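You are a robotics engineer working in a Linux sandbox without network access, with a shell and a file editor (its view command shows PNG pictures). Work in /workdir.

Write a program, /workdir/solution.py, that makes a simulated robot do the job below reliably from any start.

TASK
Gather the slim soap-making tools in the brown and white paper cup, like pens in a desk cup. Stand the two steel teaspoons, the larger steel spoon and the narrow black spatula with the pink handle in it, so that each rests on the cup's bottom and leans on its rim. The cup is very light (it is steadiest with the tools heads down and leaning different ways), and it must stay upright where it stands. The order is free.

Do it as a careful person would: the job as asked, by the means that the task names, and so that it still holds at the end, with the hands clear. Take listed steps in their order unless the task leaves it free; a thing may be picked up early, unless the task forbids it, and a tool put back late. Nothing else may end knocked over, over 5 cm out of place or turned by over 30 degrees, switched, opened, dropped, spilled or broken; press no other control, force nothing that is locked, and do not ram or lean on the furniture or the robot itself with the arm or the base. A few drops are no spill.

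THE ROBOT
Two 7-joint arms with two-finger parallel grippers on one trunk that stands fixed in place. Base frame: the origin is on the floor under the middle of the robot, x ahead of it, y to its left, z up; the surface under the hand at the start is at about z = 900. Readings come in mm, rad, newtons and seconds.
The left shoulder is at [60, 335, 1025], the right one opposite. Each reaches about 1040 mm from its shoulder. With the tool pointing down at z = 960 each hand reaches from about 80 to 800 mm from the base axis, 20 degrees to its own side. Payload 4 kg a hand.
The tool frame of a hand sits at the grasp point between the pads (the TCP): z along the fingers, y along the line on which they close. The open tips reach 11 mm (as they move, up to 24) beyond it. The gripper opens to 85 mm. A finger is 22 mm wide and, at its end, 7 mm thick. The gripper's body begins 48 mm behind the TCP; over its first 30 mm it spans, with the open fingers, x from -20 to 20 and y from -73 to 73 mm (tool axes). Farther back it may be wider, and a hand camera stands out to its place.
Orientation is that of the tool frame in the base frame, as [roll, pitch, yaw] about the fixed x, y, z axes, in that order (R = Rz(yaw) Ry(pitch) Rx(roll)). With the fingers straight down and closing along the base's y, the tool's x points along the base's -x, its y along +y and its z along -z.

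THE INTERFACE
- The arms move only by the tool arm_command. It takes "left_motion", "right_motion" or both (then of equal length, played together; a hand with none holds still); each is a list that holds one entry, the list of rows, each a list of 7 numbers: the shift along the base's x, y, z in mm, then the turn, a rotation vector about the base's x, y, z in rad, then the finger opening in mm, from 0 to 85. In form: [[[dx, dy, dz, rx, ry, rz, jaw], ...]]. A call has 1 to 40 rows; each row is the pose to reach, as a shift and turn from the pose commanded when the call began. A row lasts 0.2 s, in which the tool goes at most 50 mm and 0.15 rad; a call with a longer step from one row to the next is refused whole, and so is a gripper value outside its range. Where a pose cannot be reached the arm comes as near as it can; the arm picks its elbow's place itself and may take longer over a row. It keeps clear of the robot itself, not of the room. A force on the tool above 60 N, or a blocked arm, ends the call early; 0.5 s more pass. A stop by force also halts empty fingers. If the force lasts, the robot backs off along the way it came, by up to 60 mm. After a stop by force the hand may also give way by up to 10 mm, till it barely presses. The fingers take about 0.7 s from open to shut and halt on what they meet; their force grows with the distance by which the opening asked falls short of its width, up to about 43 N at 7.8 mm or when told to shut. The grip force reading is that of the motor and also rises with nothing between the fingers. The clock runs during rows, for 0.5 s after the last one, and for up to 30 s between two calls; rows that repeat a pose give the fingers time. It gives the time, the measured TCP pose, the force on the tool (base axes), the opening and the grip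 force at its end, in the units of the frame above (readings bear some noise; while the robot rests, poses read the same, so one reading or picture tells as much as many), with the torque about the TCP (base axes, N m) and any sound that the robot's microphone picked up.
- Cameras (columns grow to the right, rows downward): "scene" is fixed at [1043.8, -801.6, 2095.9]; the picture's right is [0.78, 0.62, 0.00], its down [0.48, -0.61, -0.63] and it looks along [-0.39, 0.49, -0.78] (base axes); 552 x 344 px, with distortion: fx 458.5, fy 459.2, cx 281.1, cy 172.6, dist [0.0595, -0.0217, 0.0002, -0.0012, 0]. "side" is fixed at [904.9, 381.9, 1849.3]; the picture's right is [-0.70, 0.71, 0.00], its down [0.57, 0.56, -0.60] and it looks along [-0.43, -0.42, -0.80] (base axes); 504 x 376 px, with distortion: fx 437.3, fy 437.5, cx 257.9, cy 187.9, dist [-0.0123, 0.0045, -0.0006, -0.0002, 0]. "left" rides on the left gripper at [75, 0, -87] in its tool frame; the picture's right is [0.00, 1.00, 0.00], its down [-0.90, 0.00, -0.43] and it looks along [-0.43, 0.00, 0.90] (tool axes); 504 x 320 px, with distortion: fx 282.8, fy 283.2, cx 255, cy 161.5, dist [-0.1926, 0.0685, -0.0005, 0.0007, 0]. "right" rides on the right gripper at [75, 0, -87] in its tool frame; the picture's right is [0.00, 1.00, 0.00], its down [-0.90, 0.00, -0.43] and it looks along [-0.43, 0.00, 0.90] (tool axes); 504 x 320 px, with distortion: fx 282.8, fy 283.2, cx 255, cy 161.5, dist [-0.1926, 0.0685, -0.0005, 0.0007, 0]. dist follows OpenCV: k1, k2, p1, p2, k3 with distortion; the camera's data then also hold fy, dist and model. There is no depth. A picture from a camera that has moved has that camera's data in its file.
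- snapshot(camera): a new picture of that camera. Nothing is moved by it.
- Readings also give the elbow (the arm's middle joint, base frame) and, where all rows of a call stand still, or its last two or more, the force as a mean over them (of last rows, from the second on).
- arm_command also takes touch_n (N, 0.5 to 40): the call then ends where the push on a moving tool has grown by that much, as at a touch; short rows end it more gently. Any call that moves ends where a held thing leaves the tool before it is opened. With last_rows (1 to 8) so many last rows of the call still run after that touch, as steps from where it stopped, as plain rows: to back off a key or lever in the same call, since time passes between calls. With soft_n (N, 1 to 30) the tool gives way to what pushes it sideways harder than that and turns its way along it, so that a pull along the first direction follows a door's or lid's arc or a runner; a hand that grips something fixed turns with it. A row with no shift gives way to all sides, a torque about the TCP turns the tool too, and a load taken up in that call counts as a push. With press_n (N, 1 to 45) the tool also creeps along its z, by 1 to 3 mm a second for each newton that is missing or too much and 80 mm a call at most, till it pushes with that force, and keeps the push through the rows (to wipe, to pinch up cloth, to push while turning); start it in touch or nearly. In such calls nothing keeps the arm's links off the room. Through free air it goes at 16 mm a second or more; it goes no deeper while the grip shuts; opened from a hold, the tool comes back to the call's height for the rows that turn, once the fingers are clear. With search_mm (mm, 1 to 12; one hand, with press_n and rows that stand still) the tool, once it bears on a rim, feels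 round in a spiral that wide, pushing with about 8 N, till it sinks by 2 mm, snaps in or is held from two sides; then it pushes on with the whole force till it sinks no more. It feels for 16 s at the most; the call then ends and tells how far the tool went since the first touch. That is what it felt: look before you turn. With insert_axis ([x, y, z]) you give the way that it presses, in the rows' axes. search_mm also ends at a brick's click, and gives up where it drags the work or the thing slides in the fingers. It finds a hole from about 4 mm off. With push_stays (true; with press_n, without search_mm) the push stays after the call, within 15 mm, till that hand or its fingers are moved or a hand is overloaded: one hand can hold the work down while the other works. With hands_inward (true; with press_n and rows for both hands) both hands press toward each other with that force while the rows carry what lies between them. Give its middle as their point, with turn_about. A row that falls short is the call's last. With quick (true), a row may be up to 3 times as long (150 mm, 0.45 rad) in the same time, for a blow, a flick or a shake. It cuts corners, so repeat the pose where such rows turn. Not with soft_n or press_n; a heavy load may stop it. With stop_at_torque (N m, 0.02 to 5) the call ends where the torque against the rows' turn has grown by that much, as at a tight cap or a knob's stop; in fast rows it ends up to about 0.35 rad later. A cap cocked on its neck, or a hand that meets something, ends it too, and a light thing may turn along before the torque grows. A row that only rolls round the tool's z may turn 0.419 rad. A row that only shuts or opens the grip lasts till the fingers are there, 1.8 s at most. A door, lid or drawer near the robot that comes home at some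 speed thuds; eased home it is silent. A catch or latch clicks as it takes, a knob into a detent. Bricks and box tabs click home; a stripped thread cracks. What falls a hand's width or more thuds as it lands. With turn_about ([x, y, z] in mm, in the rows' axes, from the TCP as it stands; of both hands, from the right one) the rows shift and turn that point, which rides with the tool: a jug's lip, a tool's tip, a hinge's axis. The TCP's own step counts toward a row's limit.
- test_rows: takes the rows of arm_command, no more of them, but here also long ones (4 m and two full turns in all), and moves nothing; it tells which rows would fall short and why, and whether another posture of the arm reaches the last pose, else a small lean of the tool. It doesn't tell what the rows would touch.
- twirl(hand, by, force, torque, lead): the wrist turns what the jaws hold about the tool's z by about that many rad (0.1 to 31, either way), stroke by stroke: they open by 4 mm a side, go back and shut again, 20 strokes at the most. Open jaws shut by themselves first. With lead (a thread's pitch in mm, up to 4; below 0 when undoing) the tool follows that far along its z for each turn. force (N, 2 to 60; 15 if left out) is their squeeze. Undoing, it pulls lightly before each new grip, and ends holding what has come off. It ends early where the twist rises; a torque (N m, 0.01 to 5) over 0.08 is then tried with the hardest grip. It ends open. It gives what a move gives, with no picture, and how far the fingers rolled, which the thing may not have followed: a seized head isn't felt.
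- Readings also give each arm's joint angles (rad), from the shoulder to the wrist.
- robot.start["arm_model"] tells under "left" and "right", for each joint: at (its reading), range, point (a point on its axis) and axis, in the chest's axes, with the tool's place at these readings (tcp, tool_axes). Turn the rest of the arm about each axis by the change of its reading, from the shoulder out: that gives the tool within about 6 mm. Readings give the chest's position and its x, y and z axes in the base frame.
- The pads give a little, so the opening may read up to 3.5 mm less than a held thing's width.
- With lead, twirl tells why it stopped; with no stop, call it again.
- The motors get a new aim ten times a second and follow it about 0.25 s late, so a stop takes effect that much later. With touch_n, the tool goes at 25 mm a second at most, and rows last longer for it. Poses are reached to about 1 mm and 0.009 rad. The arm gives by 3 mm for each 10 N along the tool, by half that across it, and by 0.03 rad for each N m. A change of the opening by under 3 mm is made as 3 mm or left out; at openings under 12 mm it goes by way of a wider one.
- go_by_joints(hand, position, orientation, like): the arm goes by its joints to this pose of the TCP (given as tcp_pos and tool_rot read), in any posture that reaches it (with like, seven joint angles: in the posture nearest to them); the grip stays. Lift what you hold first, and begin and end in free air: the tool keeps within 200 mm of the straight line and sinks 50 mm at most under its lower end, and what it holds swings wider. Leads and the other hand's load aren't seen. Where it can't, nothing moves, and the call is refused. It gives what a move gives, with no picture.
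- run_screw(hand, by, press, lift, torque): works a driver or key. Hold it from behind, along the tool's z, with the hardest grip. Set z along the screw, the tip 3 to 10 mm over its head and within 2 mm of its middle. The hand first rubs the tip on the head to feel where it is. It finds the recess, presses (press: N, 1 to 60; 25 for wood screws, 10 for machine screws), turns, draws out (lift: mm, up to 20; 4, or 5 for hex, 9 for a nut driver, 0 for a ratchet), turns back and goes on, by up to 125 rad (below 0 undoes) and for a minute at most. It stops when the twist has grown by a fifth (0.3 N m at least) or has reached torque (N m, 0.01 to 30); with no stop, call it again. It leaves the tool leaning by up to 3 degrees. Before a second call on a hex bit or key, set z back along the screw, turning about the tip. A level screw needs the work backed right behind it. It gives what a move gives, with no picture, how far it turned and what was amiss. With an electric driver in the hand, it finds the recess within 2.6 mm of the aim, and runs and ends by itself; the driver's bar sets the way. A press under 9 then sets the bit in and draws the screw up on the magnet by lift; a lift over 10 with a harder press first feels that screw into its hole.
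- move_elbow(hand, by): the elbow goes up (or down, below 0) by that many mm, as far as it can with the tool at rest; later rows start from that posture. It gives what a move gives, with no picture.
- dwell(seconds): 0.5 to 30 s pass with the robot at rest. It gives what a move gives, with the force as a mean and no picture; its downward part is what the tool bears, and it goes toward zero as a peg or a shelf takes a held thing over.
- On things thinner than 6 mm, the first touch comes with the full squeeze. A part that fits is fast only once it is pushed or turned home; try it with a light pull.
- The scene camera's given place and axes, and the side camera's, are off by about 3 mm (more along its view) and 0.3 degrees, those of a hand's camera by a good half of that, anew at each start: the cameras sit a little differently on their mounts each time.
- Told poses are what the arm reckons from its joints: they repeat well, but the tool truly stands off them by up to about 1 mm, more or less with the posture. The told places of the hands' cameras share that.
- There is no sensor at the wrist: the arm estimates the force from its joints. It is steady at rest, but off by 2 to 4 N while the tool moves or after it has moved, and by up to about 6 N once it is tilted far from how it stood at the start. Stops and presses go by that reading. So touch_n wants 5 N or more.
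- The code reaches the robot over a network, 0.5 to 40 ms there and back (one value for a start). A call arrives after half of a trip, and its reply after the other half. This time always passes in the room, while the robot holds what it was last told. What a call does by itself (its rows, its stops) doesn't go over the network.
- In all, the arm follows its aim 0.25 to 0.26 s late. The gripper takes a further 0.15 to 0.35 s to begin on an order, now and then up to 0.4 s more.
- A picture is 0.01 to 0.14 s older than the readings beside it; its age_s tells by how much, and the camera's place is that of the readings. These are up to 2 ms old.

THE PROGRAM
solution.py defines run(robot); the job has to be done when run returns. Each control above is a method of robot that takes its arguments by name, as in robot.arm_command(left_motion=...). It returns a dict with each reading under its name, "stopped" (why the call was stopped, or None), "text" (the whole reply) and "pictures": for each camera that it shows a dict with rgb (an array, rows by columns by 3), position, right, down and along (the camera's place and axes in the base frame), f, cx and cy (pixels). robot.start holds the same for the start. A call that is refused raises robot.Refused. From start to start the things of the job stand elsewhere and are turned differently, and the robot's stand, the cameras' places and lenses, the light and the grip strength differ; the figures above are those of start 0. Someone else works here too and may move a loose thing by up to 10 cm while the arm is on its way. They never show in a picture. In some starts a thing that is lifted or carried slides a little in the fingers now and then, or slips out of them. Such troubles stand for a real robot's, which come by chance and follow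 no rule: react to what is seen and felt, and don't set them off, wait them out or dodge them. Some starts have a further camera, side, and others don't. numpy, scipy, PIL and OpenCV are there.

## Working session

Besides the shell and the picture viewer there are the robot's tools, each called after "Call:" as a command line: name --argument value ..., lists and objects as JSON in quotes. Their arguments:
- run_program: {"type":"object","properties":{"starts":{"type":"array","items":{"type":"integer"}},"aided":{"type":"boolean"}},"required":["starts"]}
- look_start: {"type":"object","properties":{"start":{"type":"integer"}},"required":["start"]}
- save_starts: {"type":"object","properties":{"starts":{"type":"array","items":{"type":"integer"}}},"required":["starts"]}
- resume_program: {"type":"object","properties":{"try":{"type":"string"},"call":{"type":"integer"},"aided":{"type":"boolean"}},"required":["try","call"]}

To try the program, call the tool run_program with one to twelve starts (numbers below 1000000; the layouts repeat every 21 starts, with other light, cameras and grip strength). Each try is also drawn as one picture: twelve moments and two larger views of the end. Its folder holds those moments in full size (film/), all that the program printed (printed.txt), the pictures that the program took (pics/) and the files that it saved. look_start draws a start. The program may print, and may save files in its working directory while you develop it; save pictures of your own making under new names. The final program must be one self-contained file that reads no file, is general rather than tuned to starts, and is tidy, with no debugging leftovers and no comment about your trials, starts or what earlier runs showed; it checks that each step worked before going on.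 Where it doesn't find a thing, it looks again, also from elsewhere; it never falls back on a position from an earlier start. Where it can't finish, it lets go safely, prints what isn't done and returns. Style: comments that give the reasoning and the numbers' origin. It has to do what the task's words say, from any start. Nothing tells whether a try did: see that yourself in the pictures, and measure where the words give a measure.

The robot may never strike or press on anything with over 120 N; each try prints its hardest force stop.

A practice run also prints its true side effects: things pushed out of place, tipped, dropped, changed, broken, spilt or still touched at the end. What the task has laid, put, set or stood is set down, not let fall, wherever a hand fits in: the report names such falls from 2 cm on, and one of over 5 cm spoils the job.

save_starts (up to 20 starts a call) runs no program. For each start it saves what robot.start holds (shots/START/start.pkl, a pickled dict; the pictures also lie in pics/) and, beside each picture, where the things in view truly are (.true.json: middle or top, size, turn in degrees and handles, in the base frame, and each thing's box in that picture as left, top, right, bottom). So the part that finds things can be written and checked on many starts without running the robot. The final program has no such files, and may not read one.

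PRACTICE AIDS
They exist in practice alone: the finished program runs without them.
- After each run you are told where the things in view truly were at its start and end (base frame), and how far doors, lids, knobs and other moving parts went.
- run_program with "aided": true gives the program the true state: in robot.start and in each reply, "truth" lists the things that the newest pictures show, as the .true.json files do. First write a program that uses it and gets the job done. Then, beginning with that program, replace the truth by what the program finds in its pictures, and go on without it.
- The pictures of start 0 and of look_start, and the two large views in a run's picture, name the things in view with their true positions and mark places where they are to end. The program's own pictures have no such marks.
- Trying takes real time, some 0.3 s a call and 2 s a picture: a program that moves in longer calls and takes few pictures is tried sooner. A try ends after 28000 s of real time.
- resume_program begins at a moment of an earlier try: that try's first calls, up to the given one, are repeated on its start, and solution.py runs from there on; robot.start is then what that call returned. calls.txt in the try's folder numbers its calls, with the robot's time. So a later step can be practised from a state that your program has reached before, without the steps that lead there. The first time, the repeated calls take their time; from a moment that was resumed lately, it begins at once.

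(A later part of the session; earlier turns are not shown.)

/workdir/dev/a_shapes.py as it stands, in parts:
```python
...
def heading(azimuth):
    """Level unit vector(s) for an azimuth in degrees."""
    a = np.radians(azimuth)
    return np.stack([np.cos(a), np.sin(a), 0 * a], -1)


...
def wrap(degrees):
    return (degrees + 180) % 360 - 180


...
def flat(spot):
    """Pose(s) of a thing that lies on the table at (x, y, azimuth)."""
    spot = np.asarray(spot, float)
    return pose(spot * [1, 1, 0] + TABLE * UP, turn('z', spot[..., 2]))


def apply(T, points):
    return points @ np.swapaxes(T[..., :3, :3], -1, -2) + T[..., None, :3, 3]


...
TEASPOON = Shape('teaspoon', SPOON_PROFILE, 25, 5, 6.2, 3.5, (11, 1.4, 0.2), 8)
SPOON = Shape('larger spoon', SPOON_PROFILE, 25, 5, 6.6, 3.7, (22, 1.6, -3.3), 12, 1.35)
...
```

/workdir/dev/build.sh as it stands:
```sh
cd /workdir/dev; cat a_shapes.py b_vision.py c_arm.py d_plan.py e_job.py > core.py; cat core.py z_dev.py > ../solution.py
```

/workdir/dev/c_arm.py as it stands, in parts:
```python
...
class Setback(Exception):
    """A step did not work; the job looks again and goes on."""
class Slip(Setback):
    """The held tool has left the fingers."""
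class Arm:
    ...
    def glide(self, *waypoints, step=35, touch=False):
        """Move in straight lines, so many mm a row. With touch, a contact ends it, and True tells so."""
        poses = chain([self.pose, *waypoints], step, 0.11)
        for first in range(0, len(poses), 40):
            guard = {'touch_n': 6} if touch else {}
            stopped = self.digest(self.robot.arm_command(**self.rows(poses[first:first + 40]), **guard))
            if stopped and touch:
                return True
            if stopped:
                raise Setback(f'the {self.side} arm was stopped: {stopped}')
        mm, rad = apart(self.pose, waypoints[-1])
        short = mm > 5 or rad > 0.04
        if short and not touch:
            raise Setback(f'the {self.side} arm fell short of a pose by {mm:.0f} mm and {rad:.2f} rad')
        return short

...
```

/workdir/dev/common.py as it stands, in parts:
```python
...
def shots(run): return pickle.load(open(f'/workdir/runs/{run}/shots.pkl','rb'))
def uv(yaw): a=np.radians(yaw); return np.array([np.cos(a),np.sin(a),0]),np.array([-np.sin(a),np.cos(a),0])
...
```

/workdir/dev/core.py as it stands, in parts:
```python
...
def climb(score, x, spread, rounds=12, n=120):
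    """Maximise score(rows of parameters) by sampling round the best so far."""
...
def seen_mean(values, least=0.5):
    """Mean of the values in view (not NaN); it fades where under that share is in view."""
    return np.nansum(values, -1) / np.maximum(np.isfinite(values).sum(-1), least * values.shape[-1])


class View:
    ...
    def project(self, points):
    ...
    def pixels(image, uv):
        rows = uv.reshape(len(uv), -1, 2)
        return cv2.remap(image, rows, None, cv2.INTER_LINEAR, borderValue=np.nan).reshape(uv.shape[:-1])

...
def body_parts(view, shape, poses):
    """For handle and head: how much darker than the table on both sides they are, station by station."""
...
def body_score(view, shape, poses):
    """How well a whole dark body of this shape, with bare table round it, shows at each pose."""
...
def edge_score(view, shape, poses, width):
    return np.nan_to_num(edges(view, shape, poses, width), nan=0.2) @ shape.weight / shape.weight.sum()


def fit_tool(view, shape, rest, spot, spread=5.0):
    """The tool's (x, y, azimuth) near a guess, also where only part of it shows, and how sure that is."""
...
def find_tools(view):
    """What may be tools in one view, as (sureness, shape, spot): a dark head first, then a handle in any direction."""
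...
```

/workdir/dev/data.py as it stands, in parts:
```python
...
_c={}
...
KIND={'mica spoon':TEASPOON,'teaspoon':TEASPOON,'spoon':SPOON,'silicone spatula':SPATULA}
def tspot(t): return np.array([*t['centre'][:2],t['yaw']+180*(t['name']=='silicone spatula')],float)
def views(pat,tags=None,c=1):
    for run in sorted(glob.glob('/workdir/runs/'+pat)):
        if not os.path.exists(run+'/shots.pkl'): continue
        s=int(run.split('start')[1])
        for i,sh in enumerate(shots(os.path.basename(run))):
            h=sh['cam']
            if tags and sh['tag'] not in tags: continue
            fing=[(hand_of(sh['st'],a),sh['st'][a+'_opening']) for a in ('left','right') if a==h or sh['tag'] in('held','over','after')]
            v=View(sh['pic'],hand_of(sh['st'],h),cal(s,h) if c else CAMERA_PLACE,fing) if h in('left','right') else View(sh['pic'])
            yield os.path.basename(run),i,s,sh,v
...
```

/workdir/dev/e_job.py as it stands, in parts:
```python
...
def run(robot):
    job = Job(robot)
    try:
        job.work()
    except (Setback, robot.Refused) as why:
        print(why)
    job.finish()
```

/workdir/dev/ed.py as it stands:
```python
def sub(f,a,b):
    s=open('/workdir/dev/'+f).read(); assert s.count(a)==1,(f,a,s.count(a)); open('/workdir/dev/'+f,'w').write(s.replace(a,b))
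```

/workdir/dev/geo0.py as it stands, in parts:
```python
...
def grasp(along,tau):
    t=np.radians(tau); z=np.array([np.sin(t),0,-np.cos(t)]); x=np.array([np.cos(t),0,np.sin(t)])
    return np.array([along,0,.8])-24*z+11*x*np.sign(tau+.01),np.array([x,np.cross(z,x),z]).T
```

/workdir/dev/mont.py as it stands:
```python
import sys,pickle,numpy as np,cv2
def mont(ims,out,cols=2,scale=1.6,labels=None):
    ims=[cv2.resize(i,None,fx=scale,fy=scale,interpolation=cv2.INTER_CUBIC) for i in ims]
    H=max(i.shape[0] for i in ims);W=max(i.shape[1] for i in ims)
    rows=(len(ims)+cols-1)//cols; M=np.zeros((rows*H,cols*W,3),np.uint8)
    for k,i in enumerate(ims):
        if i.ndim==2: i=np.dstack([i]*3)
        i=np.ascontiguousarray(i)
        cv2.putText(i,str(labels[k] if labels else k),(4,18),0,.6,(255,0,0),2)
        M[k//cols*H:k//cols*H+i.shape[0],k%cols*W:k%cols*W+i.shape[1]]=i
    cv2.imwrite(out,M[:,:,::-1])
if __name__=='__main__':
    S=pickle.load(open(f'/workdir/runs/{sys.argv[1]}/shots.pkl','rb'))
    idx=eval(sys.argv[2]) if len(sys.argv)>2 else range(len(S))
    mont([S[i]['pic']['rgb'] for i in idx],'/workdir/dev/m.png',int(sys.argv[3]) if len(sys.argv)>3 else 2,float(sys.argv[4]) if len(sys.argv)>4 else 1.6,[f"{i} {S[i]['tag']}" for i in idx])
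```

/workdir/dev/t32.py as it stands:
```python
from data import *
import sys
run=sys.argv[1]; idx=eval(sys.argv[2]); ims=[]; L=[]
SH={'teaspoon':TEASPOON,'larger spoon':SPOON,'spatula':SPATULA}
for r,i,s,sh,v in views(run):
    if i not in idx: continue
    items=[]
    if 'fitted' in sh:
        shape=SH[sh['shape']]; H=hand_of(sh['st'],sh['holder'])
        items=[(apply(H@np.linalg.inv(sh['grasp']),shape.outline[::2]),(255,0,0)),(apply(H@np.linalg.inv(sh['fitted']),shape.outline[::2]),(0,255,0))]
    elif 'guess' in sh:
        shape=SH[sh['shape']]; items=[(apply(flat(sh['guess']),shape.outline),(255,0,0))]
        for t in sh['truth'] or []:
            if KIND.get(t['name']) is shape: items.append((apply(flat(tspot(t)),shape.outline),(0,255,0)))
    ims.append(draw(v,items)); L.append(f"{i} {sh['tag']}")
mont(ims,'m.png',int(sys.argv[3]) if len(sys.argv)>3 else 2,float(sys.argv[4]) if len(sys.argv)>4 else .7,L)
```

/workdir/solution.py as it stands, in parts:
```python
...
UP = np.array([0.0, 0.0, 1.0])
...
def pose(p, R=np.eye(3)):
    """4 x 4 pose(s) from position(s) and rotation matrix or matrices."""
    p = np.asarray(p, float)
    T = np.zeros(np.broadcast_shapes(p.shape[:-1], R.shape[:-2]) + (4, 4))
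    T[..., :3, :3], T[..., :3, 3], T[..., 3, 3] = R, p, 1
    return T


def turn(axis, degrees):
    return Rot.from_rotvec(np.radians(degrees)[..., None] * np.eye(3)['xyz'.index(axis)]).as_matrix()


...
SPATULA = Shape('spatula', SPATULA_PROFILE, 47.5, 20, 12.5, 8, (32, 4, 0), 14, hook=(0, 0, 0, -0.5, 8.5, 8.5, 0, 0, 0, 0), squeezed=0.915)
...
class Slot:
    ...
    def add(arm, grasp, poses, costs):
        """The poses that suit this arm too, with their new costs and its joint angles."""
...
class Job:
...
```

View /workdir/dev/m.png

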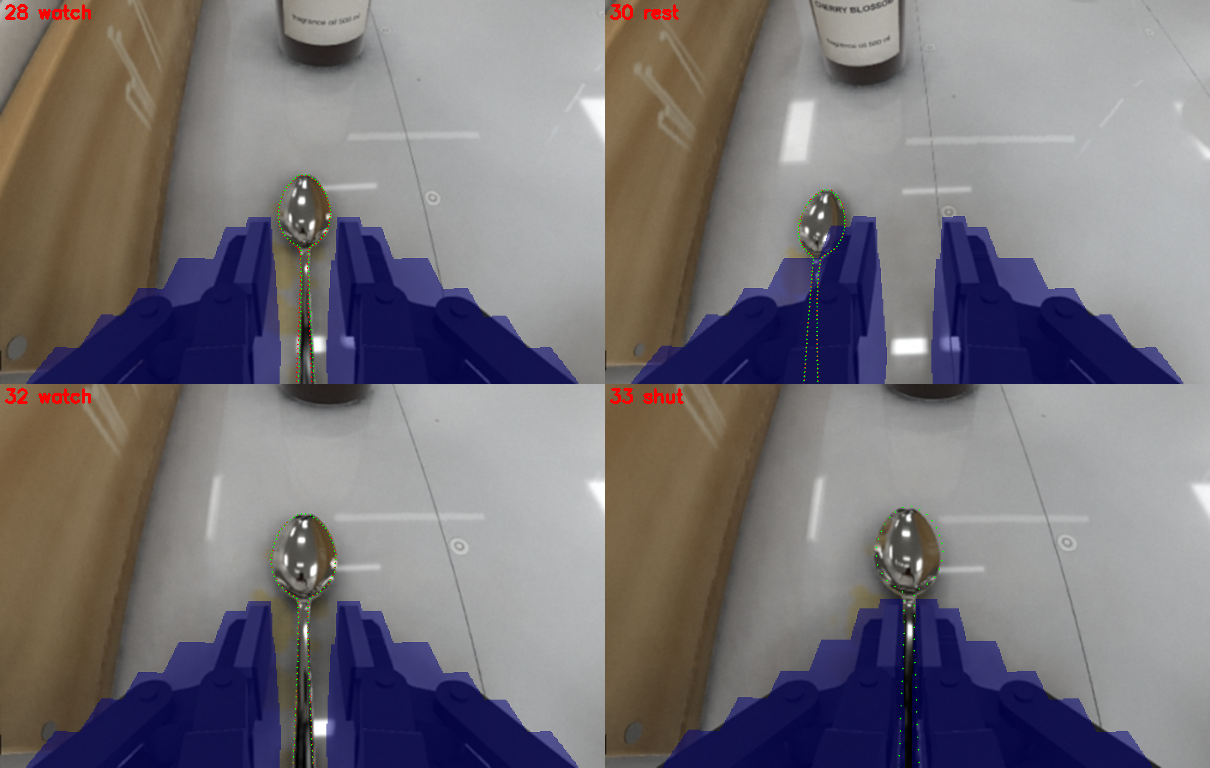

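```bash
cd /workdir/dev; python - <<'E'
from ed import sub
sub('c_arm.py',"""        short = mm > 5 or rad > 0.04
        if short and not touch:
            raise Setback(f'the {self.side} arm fell short of a pose by {mm:.0f} mm and {rad:.2f} rad')
        return short""","""        if not touch and (mm > 12 or rad > 0.06):
            raise Setback(f'the {self.side} arm fell short of a pose by {mm:.0f} mm and {rad:.2f} rad')
        return mm > 5 or rad > 0.04""")
E
sh build.sh; cat > x_flip.py <<'E'

# experiment: the first time, the taker lays each tool down (spoons face down) instead of standing it
_stand = Job.stand; _done = set()
def _flip(job, arm, slots):
    tool = arm.tool
    if tool in _done: return _stand(job, arm, slots)
    _done.add(tool)
    if tool.shape is not SPATULA:
        arm.rest = pose((tool.shape.half.max() + 6) * UP, turn('x', -125 * np.sign(arm.grasp[2, 1])))
    raise Slip('experiment')
Job.stand = _flip
E
cat x_flip.py >> ../solution.py
```

```text
(no output)
```

Call:
run_program --starts '[26,29,31,38]' --aided true

```text
start 26: the program ran to its end; ended at 736 s after 411 calls; force stops 0; side effects: none; picture: runs/024_start26/film.png
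truly, at the start (base frame, mm): mica spoon middle [519.0, 142.0, 907.0], turned -33.0 degrees; teaspoon middle [558.0, 23.0, 907.0], turned -162.0 degrees; spoon middle [544.0, -281.0, 909.0], turned 179.0 degrees; silicone spatula middle [813.0, -139.0, 904.0], turned 30.0 degrees; used paper cup middle [597.0, -102.0, 956.0], turned 135.0 degrees
truly, at the end (base frame, mm): mica spoon middle [602.0, -131.0, 974.0], turned 93.0 degrees; used cup top [597.0, -102.0, 905.0], turned 135.0 degrees; teaspoon middle [590.0, -127.0, 972.0], turned 101.0 degrees; spoon middle [621.0, -76.0, 996.0], turned -145.0 degrees; silicone spatula middle [567.0, -82.0, 1019.0], turned 152.0 degrees; used paper cup middle [597.0, -102.0, 956.0], turned 135.0 degrees; nozzle cap middle [654.0, -632.0, 1061.0], turned -70.0 degrees; titanium dioxide bottle middle [654.0, -632.0, 975.0], turned -70.0 degrees
truly, parts that move: digital scale tare button slides from 0 (shut) to 2 (open) mm: -0 at the start, -0 to -0 on the way, -0 at the end; timer dial turns from 0 (shut) to 355 (open) degrees: 0 at the start, 0 to 0 on the way, 0 at the end
the teaspoon is no longer where it was
experiment
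experiment
the teaspoon slipped out of the fingers
experiment
experiment

start 29: the program ran to its end; ended at 729 s after 389 calls; force stops 0; side effects: none; picture: runs/024_start29/film.png
truly, at the start (base frame, mm): mica spoon middle [541.0, 135.0, 907.0], turned 69.0 degrees; used cup top [675.0, 99.0, 905.0], turned -40.0 degrees; teaspoon middle [476.0, 309.0, 907.0], turned -31.0 degrees; spoon middle [549.0, -51.0, 909.0], turned 85.0 degrees; silicone spatula middle [891.0, -44.0, 904.0], turned -6.0 degrees; used paper cup middle [675.0, 99.0, 956.0], turned -40.0 degrees
truly, at the end (base frame, mm): mica spoon middle [671.0, 74.0, 972.0], turned 34.0 degrees; teaspoon middle [660.0, 75.0, 974.0], turned 54.0 degrees; spoon middle [703.0, 125.0, 996.0], turned -146.0 degrees; silicone spatula middle [649.0, 123.0, 1019.0], turned 144.0 degrees; used paper cup middle [676.0, 99.0, 956.0], turned -39.0 degrees; nozzle cap middle [704.0, -532.0, 1061.0], turned -70.0 degrees; titanium dioxide bottle middle [704.0, -532.0, 975.0], turned -70.0 degrees
truly, parts that move: digital scale tare button slides from 0 (shut) to 2 (open) mm: -0 at the start, -0 to -0 on the way, -0 at the end; timer dial turns from 0 (shut) to 355 (open) degrees: 0 at the start, 0 to 0 on the way, 0 at the end
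experiment
experiment
experiment
experiment

start 31: the program ran to its end; ended at 1102 s after 633 calls; force stops 0; side effects: none; picture: runs/024_start31/film.png
truly, at the start (base frame, mm): mica spoon middle [452.0, 221.0, 907.0], turned 148.0 degrees; used cup top [540.0, -69.0, 905.0], turned 81.0 degrees; teaspoon middle [430.0, 42.0, 907.0], turned 102.0 degrees; spoon middle [445.0, -357.0, 909.0], turned 148.0 degrees; silicone spatula middle [616.0, -171.0, 904.0], turned -170.0 degrees; used paper cup middle [540.0, -69.0, 956.0], turned 81.0 degrees; digital scale tare button middle [644.0, 430.0, 919.0], slid to -0.0 (shut 0.0, open 2.0)
truly, at the end (base frame, mm): mica spoon middle [528.0, -92.0, 972.0], turned 88.0 degrees; teaspoon middle [558.0, -93.0, 973.0], turned 171.0 degrees; spoon middle [567.0, -44.0, 996.0], turned -148.0 degrees; silicone spatula middle [512.0, -49.0, 1019.0], turned 144.0 degrees; used paper cup middle [541.0, -70.0, 956.0], turned 81.0 degrees; nozzle cap middle [654.0, -582.0, 1061.0], turned -70.0 degrees; titanium dioxide bottle middle [654.0, -582.0, 975.0], turned -70.0 degrees; digital scale tare button middle [644.0, 430.0, 919.0], slid to -0.0 (shut 0.0, open 2.0)
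truly, parts that move: digital scale tare button slides from 0 (shut) to 2 (open) mm: -0 at the start, -0 to -0 on the way, -0 at the end; timer dial turns from 0 (shut) to 355 (open) degrees: 0 at the start, 0 to 0 on the way, 0 at the end
experiment
the teaspoon slipped out of the fingers
the teaspoon slipped out of the fingers
experiment
the fingers did not close on the handle of the teaspoon
the teaspoon slipped out of the fingers
the teaspoon slipped out of the fingers
experiment
the larger spoon slipped out of the fingers
experiment

start 38: the program ran to its end; ended at 886 s after 536 calls; force stops 0; side effects: none; picture: runs/024_start38/film.png
truly, at the start (base frame, mm): mica spoon middle [455.0, 182.0, 907.0], turned 150.0 degrees; used cup top [768.0, -51.0, 905.0], turned -85.0 degrees; teaspoon middle [606.0, 84.0, 907.0], turned 138.0 degrees; spoon middle [477.0, -377.0, 909.0], turned 178.0 degrees; silicone spatula middle [757.0, -210.0, 904.0], turned 0.0 degrees; used paper cup middle [768.0, -51.0, 956.0], turned -85.0 degrees
truly, at the end (base frame, mm): mica spoon middle [780.0, -77.0, 973.0], turned 133.0 degrees; used cup top [767.0, -50.0, 905.0], turned -85.0 degrees; teaspoon middle [760.0, -75.0, 973.0], turned 98.0 degrees; spoon middle [791.0, -22.0, 996.0], turned -140.0 degrees; silicone spatula middle [736.0, -32.0, 1017.0], turned 155.0 degrees; used paper cup middle [767.0, -50.0, 956.0], turned -85.0 degrees; nozzle cap middle [654.0, -632.0, 1061.0], turned -70.0 degrees; titanium dioxide bottle middle [654.0, -632.0, 975.0], turned -70.0 degrees; digital scale tare button middle [644.0, 380.0, 919.0], slid to -0.0 (shut 0.0, open 2.0)
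truly, parts that move: digital scale tare button slides from 0 (shut) to 2 (open) mm: -0 at the start, -0 to -0 on the way, -0 at the end; timer dial turns from 0 (shut) to 355 (open) degrees: 0 at the start, 0 to 0 on the way, 0 at the end
experiment
experiment
the fingers did not close on the handle of the teaspoon
experiment
experiment
the spatula is no longer where it was
the spatula is no longer where it was
the spatula is no longer where it was
the spatula is no longer where it was
the spatula is no longer where it was
the spatula is no longer where it was
the spatula is no longer where it was
```

```bash
cd /workdir/dev; sh build.sh; python sm.py '024*' | grep -v "experiment\|laid\|REFUSED"; grep -h " rest " ../runs/024*/log.txt | awk '$5!=0' | cut -c8-70 | column -c 200; awk '$1>700' ../runs/024_start38/log.txt | grep -v "STOP" | cut -c1-120 | head -32
```

```text
== 024_start26 cup [597.0, -102.0] tilt 0 | mica r29 az-80 z69 f-2 t82 | teas r26 az-106 z67 f-4 t77 | spoo r35 az47 z91 f-5 t77 | sili r36 az146 z114 f-2 t92
     63.5 setback the teaspoon is no longer where it was #14
     284.3 setback the teaspoon slipped out of the fingers #46
     503.0 held right open 6.5 E [-6.9 0.7 -1.9] tilt -7.29 E [-7.4 0.6 -1.8] tilt -7.0 #82
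     509.9 taken left open 3.6 E [-6.9 -0. -4.6] tilt 2.79 #83
     546.1 fill spatula 12.92 0.26 right tilt -30 cam -1 False #88
    minq 0.21 minfound 1.34 afters [0.3, 0.2, 0.3, 0.3]
== 024_start29 cup [676.0, 99.0] tilt 0 | mica r25 az-101 z67 f-4 t76 | teas r29 az-124 z69 f-1 t97 | spoo r37 az44 z91 f-4 t76 | sili r36 az138 z114 f-2 t92
     336.0 rest up true 176 err [2.5 0.1] #49
     354.7 held right open 5.9 E [-2.9 0.1 0.5] tilt 93.57 E [-2. 0.1 1. ] tilt 91.92 #53
     363.1 taken left open 3.3 E [ -1.1 0.2 -11.9] tilt 89.95 #54
     389.0 over left open 3.3 E [ -1.4 -1.1 -12.1] tilt -0.78 E [-5.3 -3.3 -9.9] tilt -2.44 #56
     396.2 down 0.24 left open 3.3 E [ -4.7 -3.1 -10.1] tilt 0.97 
    minq 0.49 minfound 1.37 afters [0.3, 0.17, 0.29, 0.3]
== 024_start31 cup [541.0, -70.0] tilt 0 | mica r26 az-121 z67 f-3 t77 | teas r29 az-54 z68 f-3 t87 | spoo r37 az45 z91 f-4 t76 | sili r36 az144 z114 f-2 t90
     109.8 setback the teaspoon slipped out of the fingers #21
     215.8 setback the teaspoon slipped out of the fingers #45
     310.8 rest up true 150 err [ 1.3 -2.9] #59
     325.4 missed 0.0 #66
     325.4 setback the fingers did not close on the handle of the teaspoon #66
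     383.0 setback the teaspoon slipped out of the fingers #74
     515.4 held left open 6.4 E [ 6.9 -0. -0.5] tilt 1.26 E [ 7.4 0.2 -0.7] tilt 1.26 #98
     522.4 taken right open 2.9 E [5.4 0.8 2.5] tilt -1.55 #99
     612.6 setback the teaspoon slipped out of the fingers #111
     813.1 held right open 7.7 E [7.7 1.7 5.4] tilt 7.01 E [6.7 1.4 5.4] tilt 6.77 #150
     820.1 taken left open 3.2 E [8. 0.4 4.7] tilt -4.09 #151
     835.1 setback the larger spoon slipped out of the fingers #151
     929.8 fill spatula 16.7 0.69 right tilt 1 cam 1 False #165
    1088.3 down 2.47 right open 7.0 E [ 5.1 -0.7 1.6] tilt -0.97 
    minq 0.42 minfound 1.08 afters [0.3, 0.27, 0.3, 0.3]
== 024_start38 cup [767.0, -50.0] tilt 0 | mica r30 az-64 z68 f-2 t81 | teas r26 az-106 z68 f-3 t78 | spoo r37 az49 z91 f-4 t76 | sili r36 az150 z112 f-3 t89
     228.8 rest up true 150 err [ 0.1 -1.1] #35
     239.6 missed 0.0 #39
     239.6 setback the fingers did not close on the handle of the teaspoon #39
     666.9 setback the spatula is no longer where it was #101
     683.9 setback the spatula is no longer where it was #106
     700.8 setback the spatula is no longer where it was #111
     708.0 fill spatula 0.31 0.67 right tilt -1 cam -1 True #112
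     718.9 setback the spatula is no longer where it was #117
     745.7 setback the spatula is no longer where it was #122
     763.0 setback the spatula is no longer where it was #127
     769.9 fill spatula 0.32 0.64 right tilt -1 cam -1 True #128
     779.9 setback the spatula is no longer where it was #132
    minq 0.34 minfound 1.39 afters [0.23, 0.26, 0.3, 0.3]
 700.8   watch [528.2  -0.5 264.4] q 0.37 err [-1.4 -0.9  0.4] #111
 700.8 setback the spatula is no longer where it was #111
 708.0 found spatula 2.0 [528.8  -1.  264.3] #112
 708.0 fill spatula 0.31 0.67 right tilt -1 cam -1 True #112
 713.5   watch [527.9  -5.7 264.5] q 0.67 err [ 3.7 -0.7  0.5] #113
 714.4   watch [527.9  -5.7 264.3] q 0.67 err [ 3.8 -0.7  0.3] #114
 715.5 rest up true 0 err [-1.2 -0.3] #115
 718.0   watch [529.3   0.1 263.8] q 0.39 err [-2.1  0.  -0.2] #116
 718.9   watch [528.2  -0.6 264.3] q 0.37 err [-1.3 -0.9  0.3] #117
 718.9 setback the spatula is no longer where it was #117
 731.1 found spatula 2.0 [529.   -1.5 264.2] #118
 731.1 fill spatula 0.2 0.78 right tilt -1 cam -1 False #118
 740.5   watch [527.9  -5.8 264.3] q 0.67 err [ 3.9 -0.6  0.3] #119
 742.2   watch [528.1  -5.3 264.3] q 0.68 err [ 3.3 -0.6  0.3] #120
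 743.2 rest up true 0 err [-0.2 -0.3] #121
 745.7   watch [528.2  -0.6 264.5] q 0.36 err [-1.4 -1.   0.5] #122
 745.7 setback the spatula is no longer where it was #122
 752.9 found spatula 2.0 [528.7  -1.1 264.3] #123
 752.9 fill spatula 0.32 0.76 right tilt -1 cam -1 False #123
 758.6   watch [528.1  -5.5 264.3] q 0.67 err [ 3.5 -0.5  0.3] #124
 759.5   watch [528.3  -5.5 264.5] q 0.67 err [ 3.5 -0.3  0.5] #125
 760.5 rest up true 0 err [-0.6 -0.2] #126
 763.0   watch [528.2  -0.4 264.3] q 0.36 err [-1.5 -0.9  0.3] #127
 763.0 setback the spatula is no longer where it was #127
 769.9 found spatula 2.0 [528.4  -1.1 264.3] #128
 769.9 fill spatula 0.32 0.64 right tilt -1 cam -1 True #128
 775.4   watch [528.1  -5.5 264.4] q 0.69 err [ 3.6 -0.5  0.4] #129
 776.3   watch [528.   -5.6 264.5] q 0.67 err [ 3.7 -0.6  0.5] #130
 777.3 rest up true 0 err [-1.5 -0.5] #131
 779.9   watch [528.2  -0.2 264.4] q 0.38 err [-1.7 -1.   0.4] #132
 779.9 setback the spatula is no longer where it was #132
 786.8 found spatula 2.0 [528.4  -0.8 264.3] #133bash: column: command not found
```

```bash
cd /workdir/dev; grep -H " rest " ../runs/024*/log.txt | awk '$6!=0' | sed 's/.*start//; s/.log.txt//' | cut -c1-70; python t32.py 024_start38 "[33,35,39,120,121,122]" 3 .55; cp m.png m2.png; python t32.py 024_start29 "[47,49,52,53,54,56]" 3 .55; python -c "
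import cv2,numpy as np
cv2.imwrite('m.png',np.vstack([cv2.imread('m2.png'),cv2.imread('m.png')]))"
```

```text
26: 143.4 rest down true 176 err [0.8 0.1] #27
26: 306.2 rest up true 5 err [ 0.  -0.9] #50
26: 464.2 rest down true 177 err [-3.   0.9] #73
26: 470.4 rest down true 177 err [4.1 1. ] #78
29: 245.8 rest down true 176 err [0.5 0.3] #36
29: 336.0 rest up true 176 err [2.5 0.1] #49
29: 506.2 rest down true 177 err [1.9 0.1] #71
31: 232.9 rest up true 18 err [-0.2  0.1] #49
31: 310.8 rest up true 150 err [ 1.3 -2.9] #59
31: 317.0 rest down true 150 err [-0.6  0. ] #64
31: 333.6 rest down true 176 err [ 0.2 -2.7] #69
31: 477.9 rest down true 176 err [-4.4 -0.2] #94
31: 584.1 rest down true 176 err [0.2 0.2] #107
31: 714.8 rest up true 13 err [1.2 0.5] #132
31: 855.5 rest up true 14 err [-1.1  1.6] #155
31:1019.5 rest up true 0 err [ 0.7 -0.6] #177
38: 228.8 rest up true 150 err [ 0.1 -1.1] #35
38: 247.5 rest down true 176 err [ 0.6 -1.1] #42
38: 340.9 rest down true 176 err [-0.9  0. ] #55
38: 503.9 rest down true 177 err [-2.3 -0.2] #77
```

View /workdir/dev/m.png

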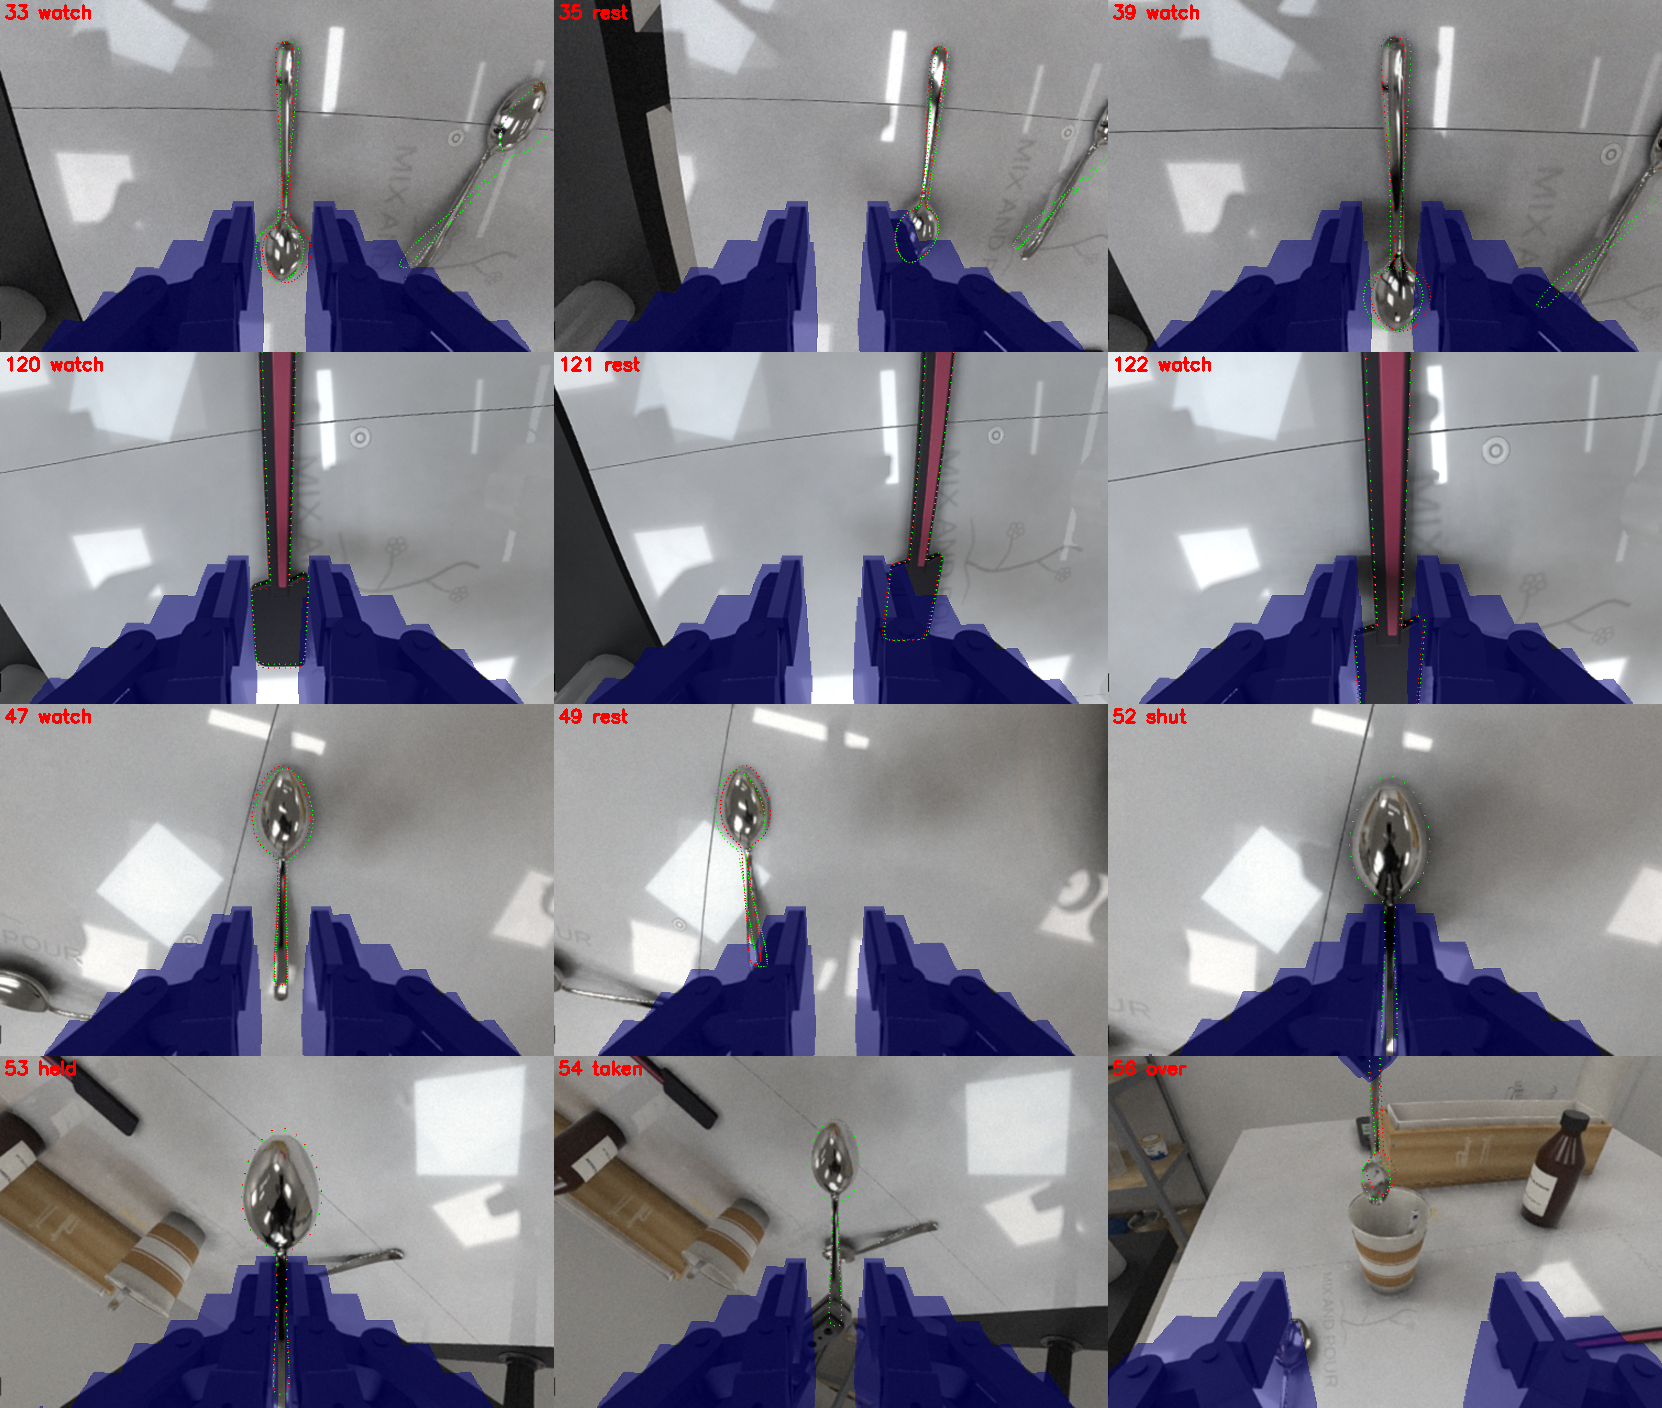

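```bash
cd /workdir/dev; cat > t37.py <<'E'
# face up/down margins; wrong-place quality
from data import *
import sys
SH={'teaspoon':TEASPOON,'larger spoon':SPOON,'spatula':SPATULA}
prev=None; rng=np.random.default_rng(0); W={}; M=[]
for r,i,s,sh,v in views(sys.argv[1],['watch','rest']):
    if 'shape' not in sh: continue
    shape=SH[sh['shape']]; ts=[t for t in sh['truth'] or [] if KIND.get(t['name']) is shape]
    if sh['tag']=='watch':
        prev=v,sh
        if rng.random()<.3:
            a=rng.uniform(0,360); W.setdefault(shape.name,[]).append(fit_tool(v,shape,np.eye(4),sh['guess']+np.r_[rng.uniform(35,80)*heading(a)[:2],rng.normal()*20])[1])
        continue
    if shape is SPATULA or not ts: continue
    t=min(ts,key=lambda t:np.linalg.norm(t['centre'][:2]-sh['guess'][:2])); vs=[v,prev[0]]; f=[]
    for rest in shape.rests:
        place=fit_tool(vs[-1],shape,rest,prev[1]['guess'])[0]
        for width in (2.5,1.5): place,fit=climb(lambda p:sum(edge_score(x,shape,flat(p)@rest,width) for x in vs),place,[width,width,width/2],6,96)
        f.append(fit)
    M.append((t['tilt'],round(f[0]-f[1],3),r[-2:],i))
print('up',sorted(m[1] for m in M if m[0]<90)); print('down',[m for m in M if m[0]>90])
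for k,w in W.items(): print(k,np.sort(w)[::-1][:14],len(w))
E
python t37.py '02[234]*' | sed 's/np.float64//g'; grep "found" ../runs/024_start31/log.txt | cut -c1-80
```

```text
  45.5 found spatula 2.01 [ 616.2 -170.6    9.8] #13
  45.5 found teaspoon 1.63 [431.   41.6 102. ] #13
  45.5 found larger spoon 1.54 [ 444.1 -357.9  147.8] #13
  45.5 found teaspoon 1.46 [453.4 220.8 148.5] #13
 197.2 found teaspoon 1.08 [590.4 211.1 249.8] #39
 220.4 found teaspoon 1.43 [436.2  34.9 102.5] #46
 297.8 found teaspoon 1.27 [474.7  92.1 307.7] #56
 464.3 found teaspoon 1.16 [382.8 202.3 325.4] #91
 525.0 REFUSED go_by_joints it found no way there; nothing moved
 529.3 REFUSED go_by_joints it found no way there; nothing moved
 703.6 found teaspoon 1.4 [455.  117.2  39. ] #129
 840.5 found larger spoon 1.37 [532.4  71.6 134.7] #152
1007.1 found spatula 2.01 [530.5  49.5 354.2] #174
1030.3 REFUSED go_by_joints it found no way there; nothing movedTraceback (most recent call last):
  File "/workdir/dev/t37.py", line 6, in <module>
    for r,i,s,sh,v in views(sys.argv[1],['watch','rest']):
                      ~~~~~^^^^^^^^^^^^^^^^^^^^^^^^^^^^^^
  File "/workdir/dev/data.py", line 22, in views
    v=View(sh['pic'],hand_of(sh['st'],h),cal(s,h) if c else CAMERA_PLACE,fing) if h in('left','right') else View(sh['pic'])
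                                         ~~~^^^^^
  File "/workdir/dev/data.py", line 10, in cal
    st=load(s); _c[s,h]=fit_mount(st['pictures'][h],hand_of(st,h),st[h+'_opening'])
  File "/workdir/dev/common.py", line 3, in load
    return pickle.load(open(f'/workdir/shots/{s}/start.pkl','rb'))
                       ~~~~^^^^^^^^^^^^^^^^^^^^^^^^^^^^^^^^^^^^^^
FileNotFoundError: [Errno 2] No such file or directory: '/workdir/shots/40/start.pkl'
```

```bash
cd /workdir/dev; python - <<'E'
from ed import sub
sub('data.py',"""        s=int(run.split('start')[1])
""","""        s=int(run.split('start')[1])
        for sh in shots(os.path.basename(run)):
            if 'mounts' in sh:
                for h,m in sh['mounts'].items(): _c[s,h]=m
                break
""")
E
python t37.py '02[234]*' | sed 's/np.float64//g'
```

```text
up [0.037, 0.075, 0.093, 0.095, 0.096, 0.098, 0.107, 0.108, 0.109, 0.114, 0.118, 0.119, 0.122, 0.124, 0.124, 0.129, 0.136, 0.136, 0.138, 0.139, 0.142, 0.142, 0.145, 0.145, 0.146, 0.154, 0.159, 0.159, 0.16, 0.161, 0.161, 0.162, 0.163, 0.165, 0.165, 0.173, 0.173, 0.173, 0.176, 0.177, 0.177, 0.18, 0.187, 0.191, 0.192, 0.194, 0.196, 0.201, 0.201, 0.201, 0.203, 0.203, 0.205, 0.206, 0.207, 0.209, 0.209, 0.211, 0.212, 0.218, 0.223, 0.228, 0.233, 0.238, 0.245, 0.25, 0.267, 0.277, 0.293, 0.315, 0.318, 0.322]
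down [(176, -0.209, '26', 27), (177, -0.125, '26', 73), (177, -0.175, '26', 78), (176, -0.216, '29', 36), (176, 0.023, '29', 49), (177, -0.201, '29', 71), (150, 0.091, '31', 59), (150, -0.013, '31', 64), (176, -0.079, '31', 69), (176, -0.089, '31', 94), (176, -0.059, '31', 107), (150, 0.092, '38', 35), (176, -0.185, '38', 42), (176, -0.146, '38', 55), (177, -0.127, '38', 77)]
teaspoon [0.57 0.53 0.51 0.48 0.48 0.48 0.47 0.46 0.44 0.43 0.42 0.41 0.37 0.36] 80
larger spoon [0.56 0.52 0.45 0.45 0.42 0.42 0.41 0.41 0.38 0.37 0.37 0.35 0.33 0.32] 33
spatula [0.41 0.35 0.26 0.17 0.16 0.15 0.15 0.15 0.15 0.12 0.1  0.07 0.07 0.06] 25
```

```bash
cd /workdir/dev; cat > t38.py <<'E'
# sureness of true and false finds in look_down views
from data import *
import sys
TP=[];FP=[];MISS=[]
for r,i,s,sh,v in views(sys.argv[1],['look_down']):
    if i<14 and (len(sys.argv)>2 or i%3): continue
    T=[t for t in sh['truth'] or [] if t['name'] in KIND]; F=find_tools(v)
    for t in T:
        if t['centre'][2]>925: continue
        sh_=KIND[t['name']]; sp=tspot(t); uv=v.project(apply(flat(sp),sh_.outline))
        if not np.isfinite(v.pixels(v.bright,uv[None])).all(): continue
        m=[f[0] for f in F if f[1] is sh_ and np.linalg.norm(f[2][:2]-sp[:2])<9 and abs(wrap(f[2][2]-sp[2]))<9]
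        TP.append((round(max(m,default=0),2),t['tilt'],t['name'][:4],r[-2:],i))
    for f in F:
        if f[0]>.85 and not any(KIND[t['name']] is f[1] and np.linalg.norm(f[2][:2]-t['centre'][:2])<12 for t in T):
            near=min([(round(np.linalg.norm(f[2][:2]-t['centre'][:2])),t['name'][:4]) for t in T],default=None)
            FP.append((round(f[0],2),f[1].name[:4],f[2].round().tolist(),near,r[-2:],i))
print('TP',len(TP),sorted(TP)[:30]); print('down',[t for t in sorted(TP) if t[1]>90]); print('FP',len(FP)); [print('  ',f) for f in sorted(FP,key=lambda f:-f[0])[:22]]
E
time python t38.py '024*' 1 | sed 's/np.float64//g'
```

```text
TP 71 [(0.95, 13, 'mica', '31', 112), (0.97, 13, 'mica', '31', 113), (1.01, 13, 'mica', '31', 128), (1.04, 176, 'mica', '31', 38), (1.05, 13, 'mica', '31', 117), (1.05, 176, 'mica', '31', 26), (1.07, 176, 'mica', '31', 22), (1.07, 176, 'mica', '31', 46), (1.08, 176, 'mica', '31', 39), (1.08, 176, 'mica', '31', 55), (1.08, 176, 'mica', '31', 78), (1.08, 176, 'mica', '31', 79), (1.09, 176, 'teas', '31', 75), (1.1, 176, 'mica', '31', 28), (1.1, 176, 'mica', '31', 75), (1.1, 176, 'mica', '31', 76), (1.1, 176, 'teas', '31', 76), (1.12, 176, 'mica', '31', 56), (1.14, 176, 'mica', '31', 24), (1.14, 176, 'mica', '31', 91), (1.15, 13, 'mica', '31', 116), (1.16, 176, 'mica', '31', 27), (1.16, 176, 'teas', '31', 91), (1.17, 176, 'mica', '31', 81), (1.2, 176, 'mica', '31', 23), (1.21, 176, 'teas', '31', 80), (1.22, 176, 'mica', '31', 77), (1.23, 150, 'mica', '38', 31), (1.24, 150, 'teas', '31', 55), (1.26, 0, 'sili', '31', 23)]
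down [(1.04, 176, 'mica', '31', 38), (1.05, 176, 'mica', '31', 26), (1.07, 176, 'mica', '31', 22), (1.07, 176, 'mica', '31', 46), (1.08, 176, 'mica', '31', 39), (1.08, 176, 'mica', '31', 55), (1.08, 176, 'mica', '31', 78), (1.08, 176, 'mica', '31', 79), (1.09, 176, 'teas', '31', 75), (1.1, 176, 'mica', '31', 28), (1.1, 176, 'mica', '31', 75), (1.1, 176, 'mica', '31', 76), (1.1, 176, 'teas', '31', 76), (1.12, 176, 'mica', '31', 56), (1.14, 176, 'mica', '31', 24), (1.14, 176, 'mica', '31', 91), (1.16, 176, 'mica', '31', 27), (1.16, 176, 'teas', '31', 91), (1.17, 176, 'mica', '31', 81), (1.2, 176, 'mica', '31', 23), (1.21, 176, 'teas', '31', 80), (1.22, 176, 'mica', '31', 77), (1.23, 150, 'mica', '38', 31), (1.24, 150, 'teas', '31', 55), (1.27, 150, 'teas', '31', 56), (1.37, 177, 'spoo', '29', 68), (1.39, 177, 'spoo', '38', 74), (1.41, 150, 'mica', '38', 22), (1.41, 177, 'spoo', '26', 70), (1.43, 176, 'mica', '26', 24), (1.43, 176, 'teas', '29', 33), (1.47, 176, 'mica', '29', 23), (1.55, 176, 'teas', '38', 31)]
FP 107
   (1.37, 'teas', [478.0, 15.0, 84.0], (14, 'spoo'), '26', 70)
   (1.33, 'teas', [546.0, -11.0, 310.0], (18, 'spoo'), '29', 68)
   (1.28, 'teas', [496.0, -11.0, 307.0], (19, 'spoo'), '38', 74)
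   (1.22, 'teas', [433.0, -347.0, 142.0], (16, 'spoo'), '31', 86)
   (1.22, 'spat', [590.0, -176.0, 10.0], (26, 'sili'), '31', 122)
   (1.21, 'teas', [466.0, -372.0, 328.0], (26, 'spoo'), '31', 86)
   (1.21, 'larg', [849.0, -880.0, 43.0], (661, 'spoo'), '31', 90)
   (1.2, 'teas', [467.0, -372.0, 329.0], (26, 'spoo'), '31', 32)
   (1.18, 'teas', [433.0, -348.0, 142.0], (15, 'spoo'), '31', 32)
   (1.14, 'teas', [859.0, -877.0, 42.0], (665, 'spoo'), '31', 37)
   (1.14, 'teas', [459.0, -367.0, 330.0], (17, 'spoo'), '31', 123)
   (1.13, 'teas', [553.0, -25.0, 87.0], (26, 'spoo'), '29', 23)
   (1.12, 'teas', [550.0, -33.0, 90.0], (18, 'spoo'), '29', 23)
   (1.12, 'teas', [713.0, 330.0, 184.0], (173, 'mica'), '31', 83)
   (1.1, 'teas', [712.0, 330.0, 184.0], (173, 'mica'), '31', 30)
   (1.1, 'teas', [711.0, 330.0, 185.0], (334, 'mica'), '31', 121)
   (1.09, 'teas', [475.0, -22.0, 262.0], (24, 'spoo'), '26', 70)
   (1.09, 'larg', [723.0, 335.0, 176.0], (184, 'mica'), '31', 83)
   (1.09, 'larg', [723.0, 335.0, 176.0], (346, 'mica'), '31', 121)
   (1.08, 'larg', [723.0, 335.0, 176.0], (184, 'mica'), '31', 30)
   (1.08, 'teas', [515.0, 87.0, 137.0], (24, 'spoo'), '31', 152)
   (1.07, 'larg', [641.0, -170.0, 12.0], (25, 'sili'), '31', 31)
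real	0m51.577s
user	0m50.654s
sys	0m0.704s
```

```bash
cd /workdir/dev; cat > t39.py <<'E'
from data import *
ims=[];L=[]
for r,i,s,sh,v in views('024_start31',['look_down']):
    if i not in (22,38,39,91,112,113,128,129): continue
    t=[t for t in sh['truth'] if t['name']=='mica spoon'][0]; sp=tspot(t); u=v.project(np.array([t['centre']],float))[0].astype(int)
    o=[]
    for rest in TEASPOON.rests:
        p,q=fit_tool(v,TEASPOON,rest,sp,1.5); o+=[round(q,2),round(float(body_score(v,TEASPOON,flat([p])@rest)[0]),2)]
    print(i,t['tilt'],o,[round(float(seen_mean(x)[0]),2) for x in body_parts(v,TEASPOON,flat([p])@rest)])
    im=np.pad(v.lens['rgb'],((70,70),(70,70),(0,0)))[u[1]:u[1]+140,u[0]:u[0]+140]; ims.append(im); L.append(i)
mont(ims,'m.png',4,2.5,L)
E
python t39.py
```

```text
22 176 [0.56, 0.51, 0.59, 0.52] [0.43, 0.66]
38 176 [0.56, 0.48, 0.59, 0.5] [0.39, 0.66]
39 176 [0.48, 0.6, 0.5, 0.61] [0.6, 0.67]
91 176 [0.52, 0.62, 0.53, 0.65] [0.6, 0.73]
112 13 [0.65, 0.3, 0.65, 0.35] [0.15, 0.85]
113 13 [0.7, 0.27, 0.71, 0.32] [0.12, 0.85]
128 13 [0.65, 0.36, 0.65, 0.4] [0.18, 0.87]
129 13 [0.7, 0.7, 0.65, 0.67] [0.54, 0.84]
```

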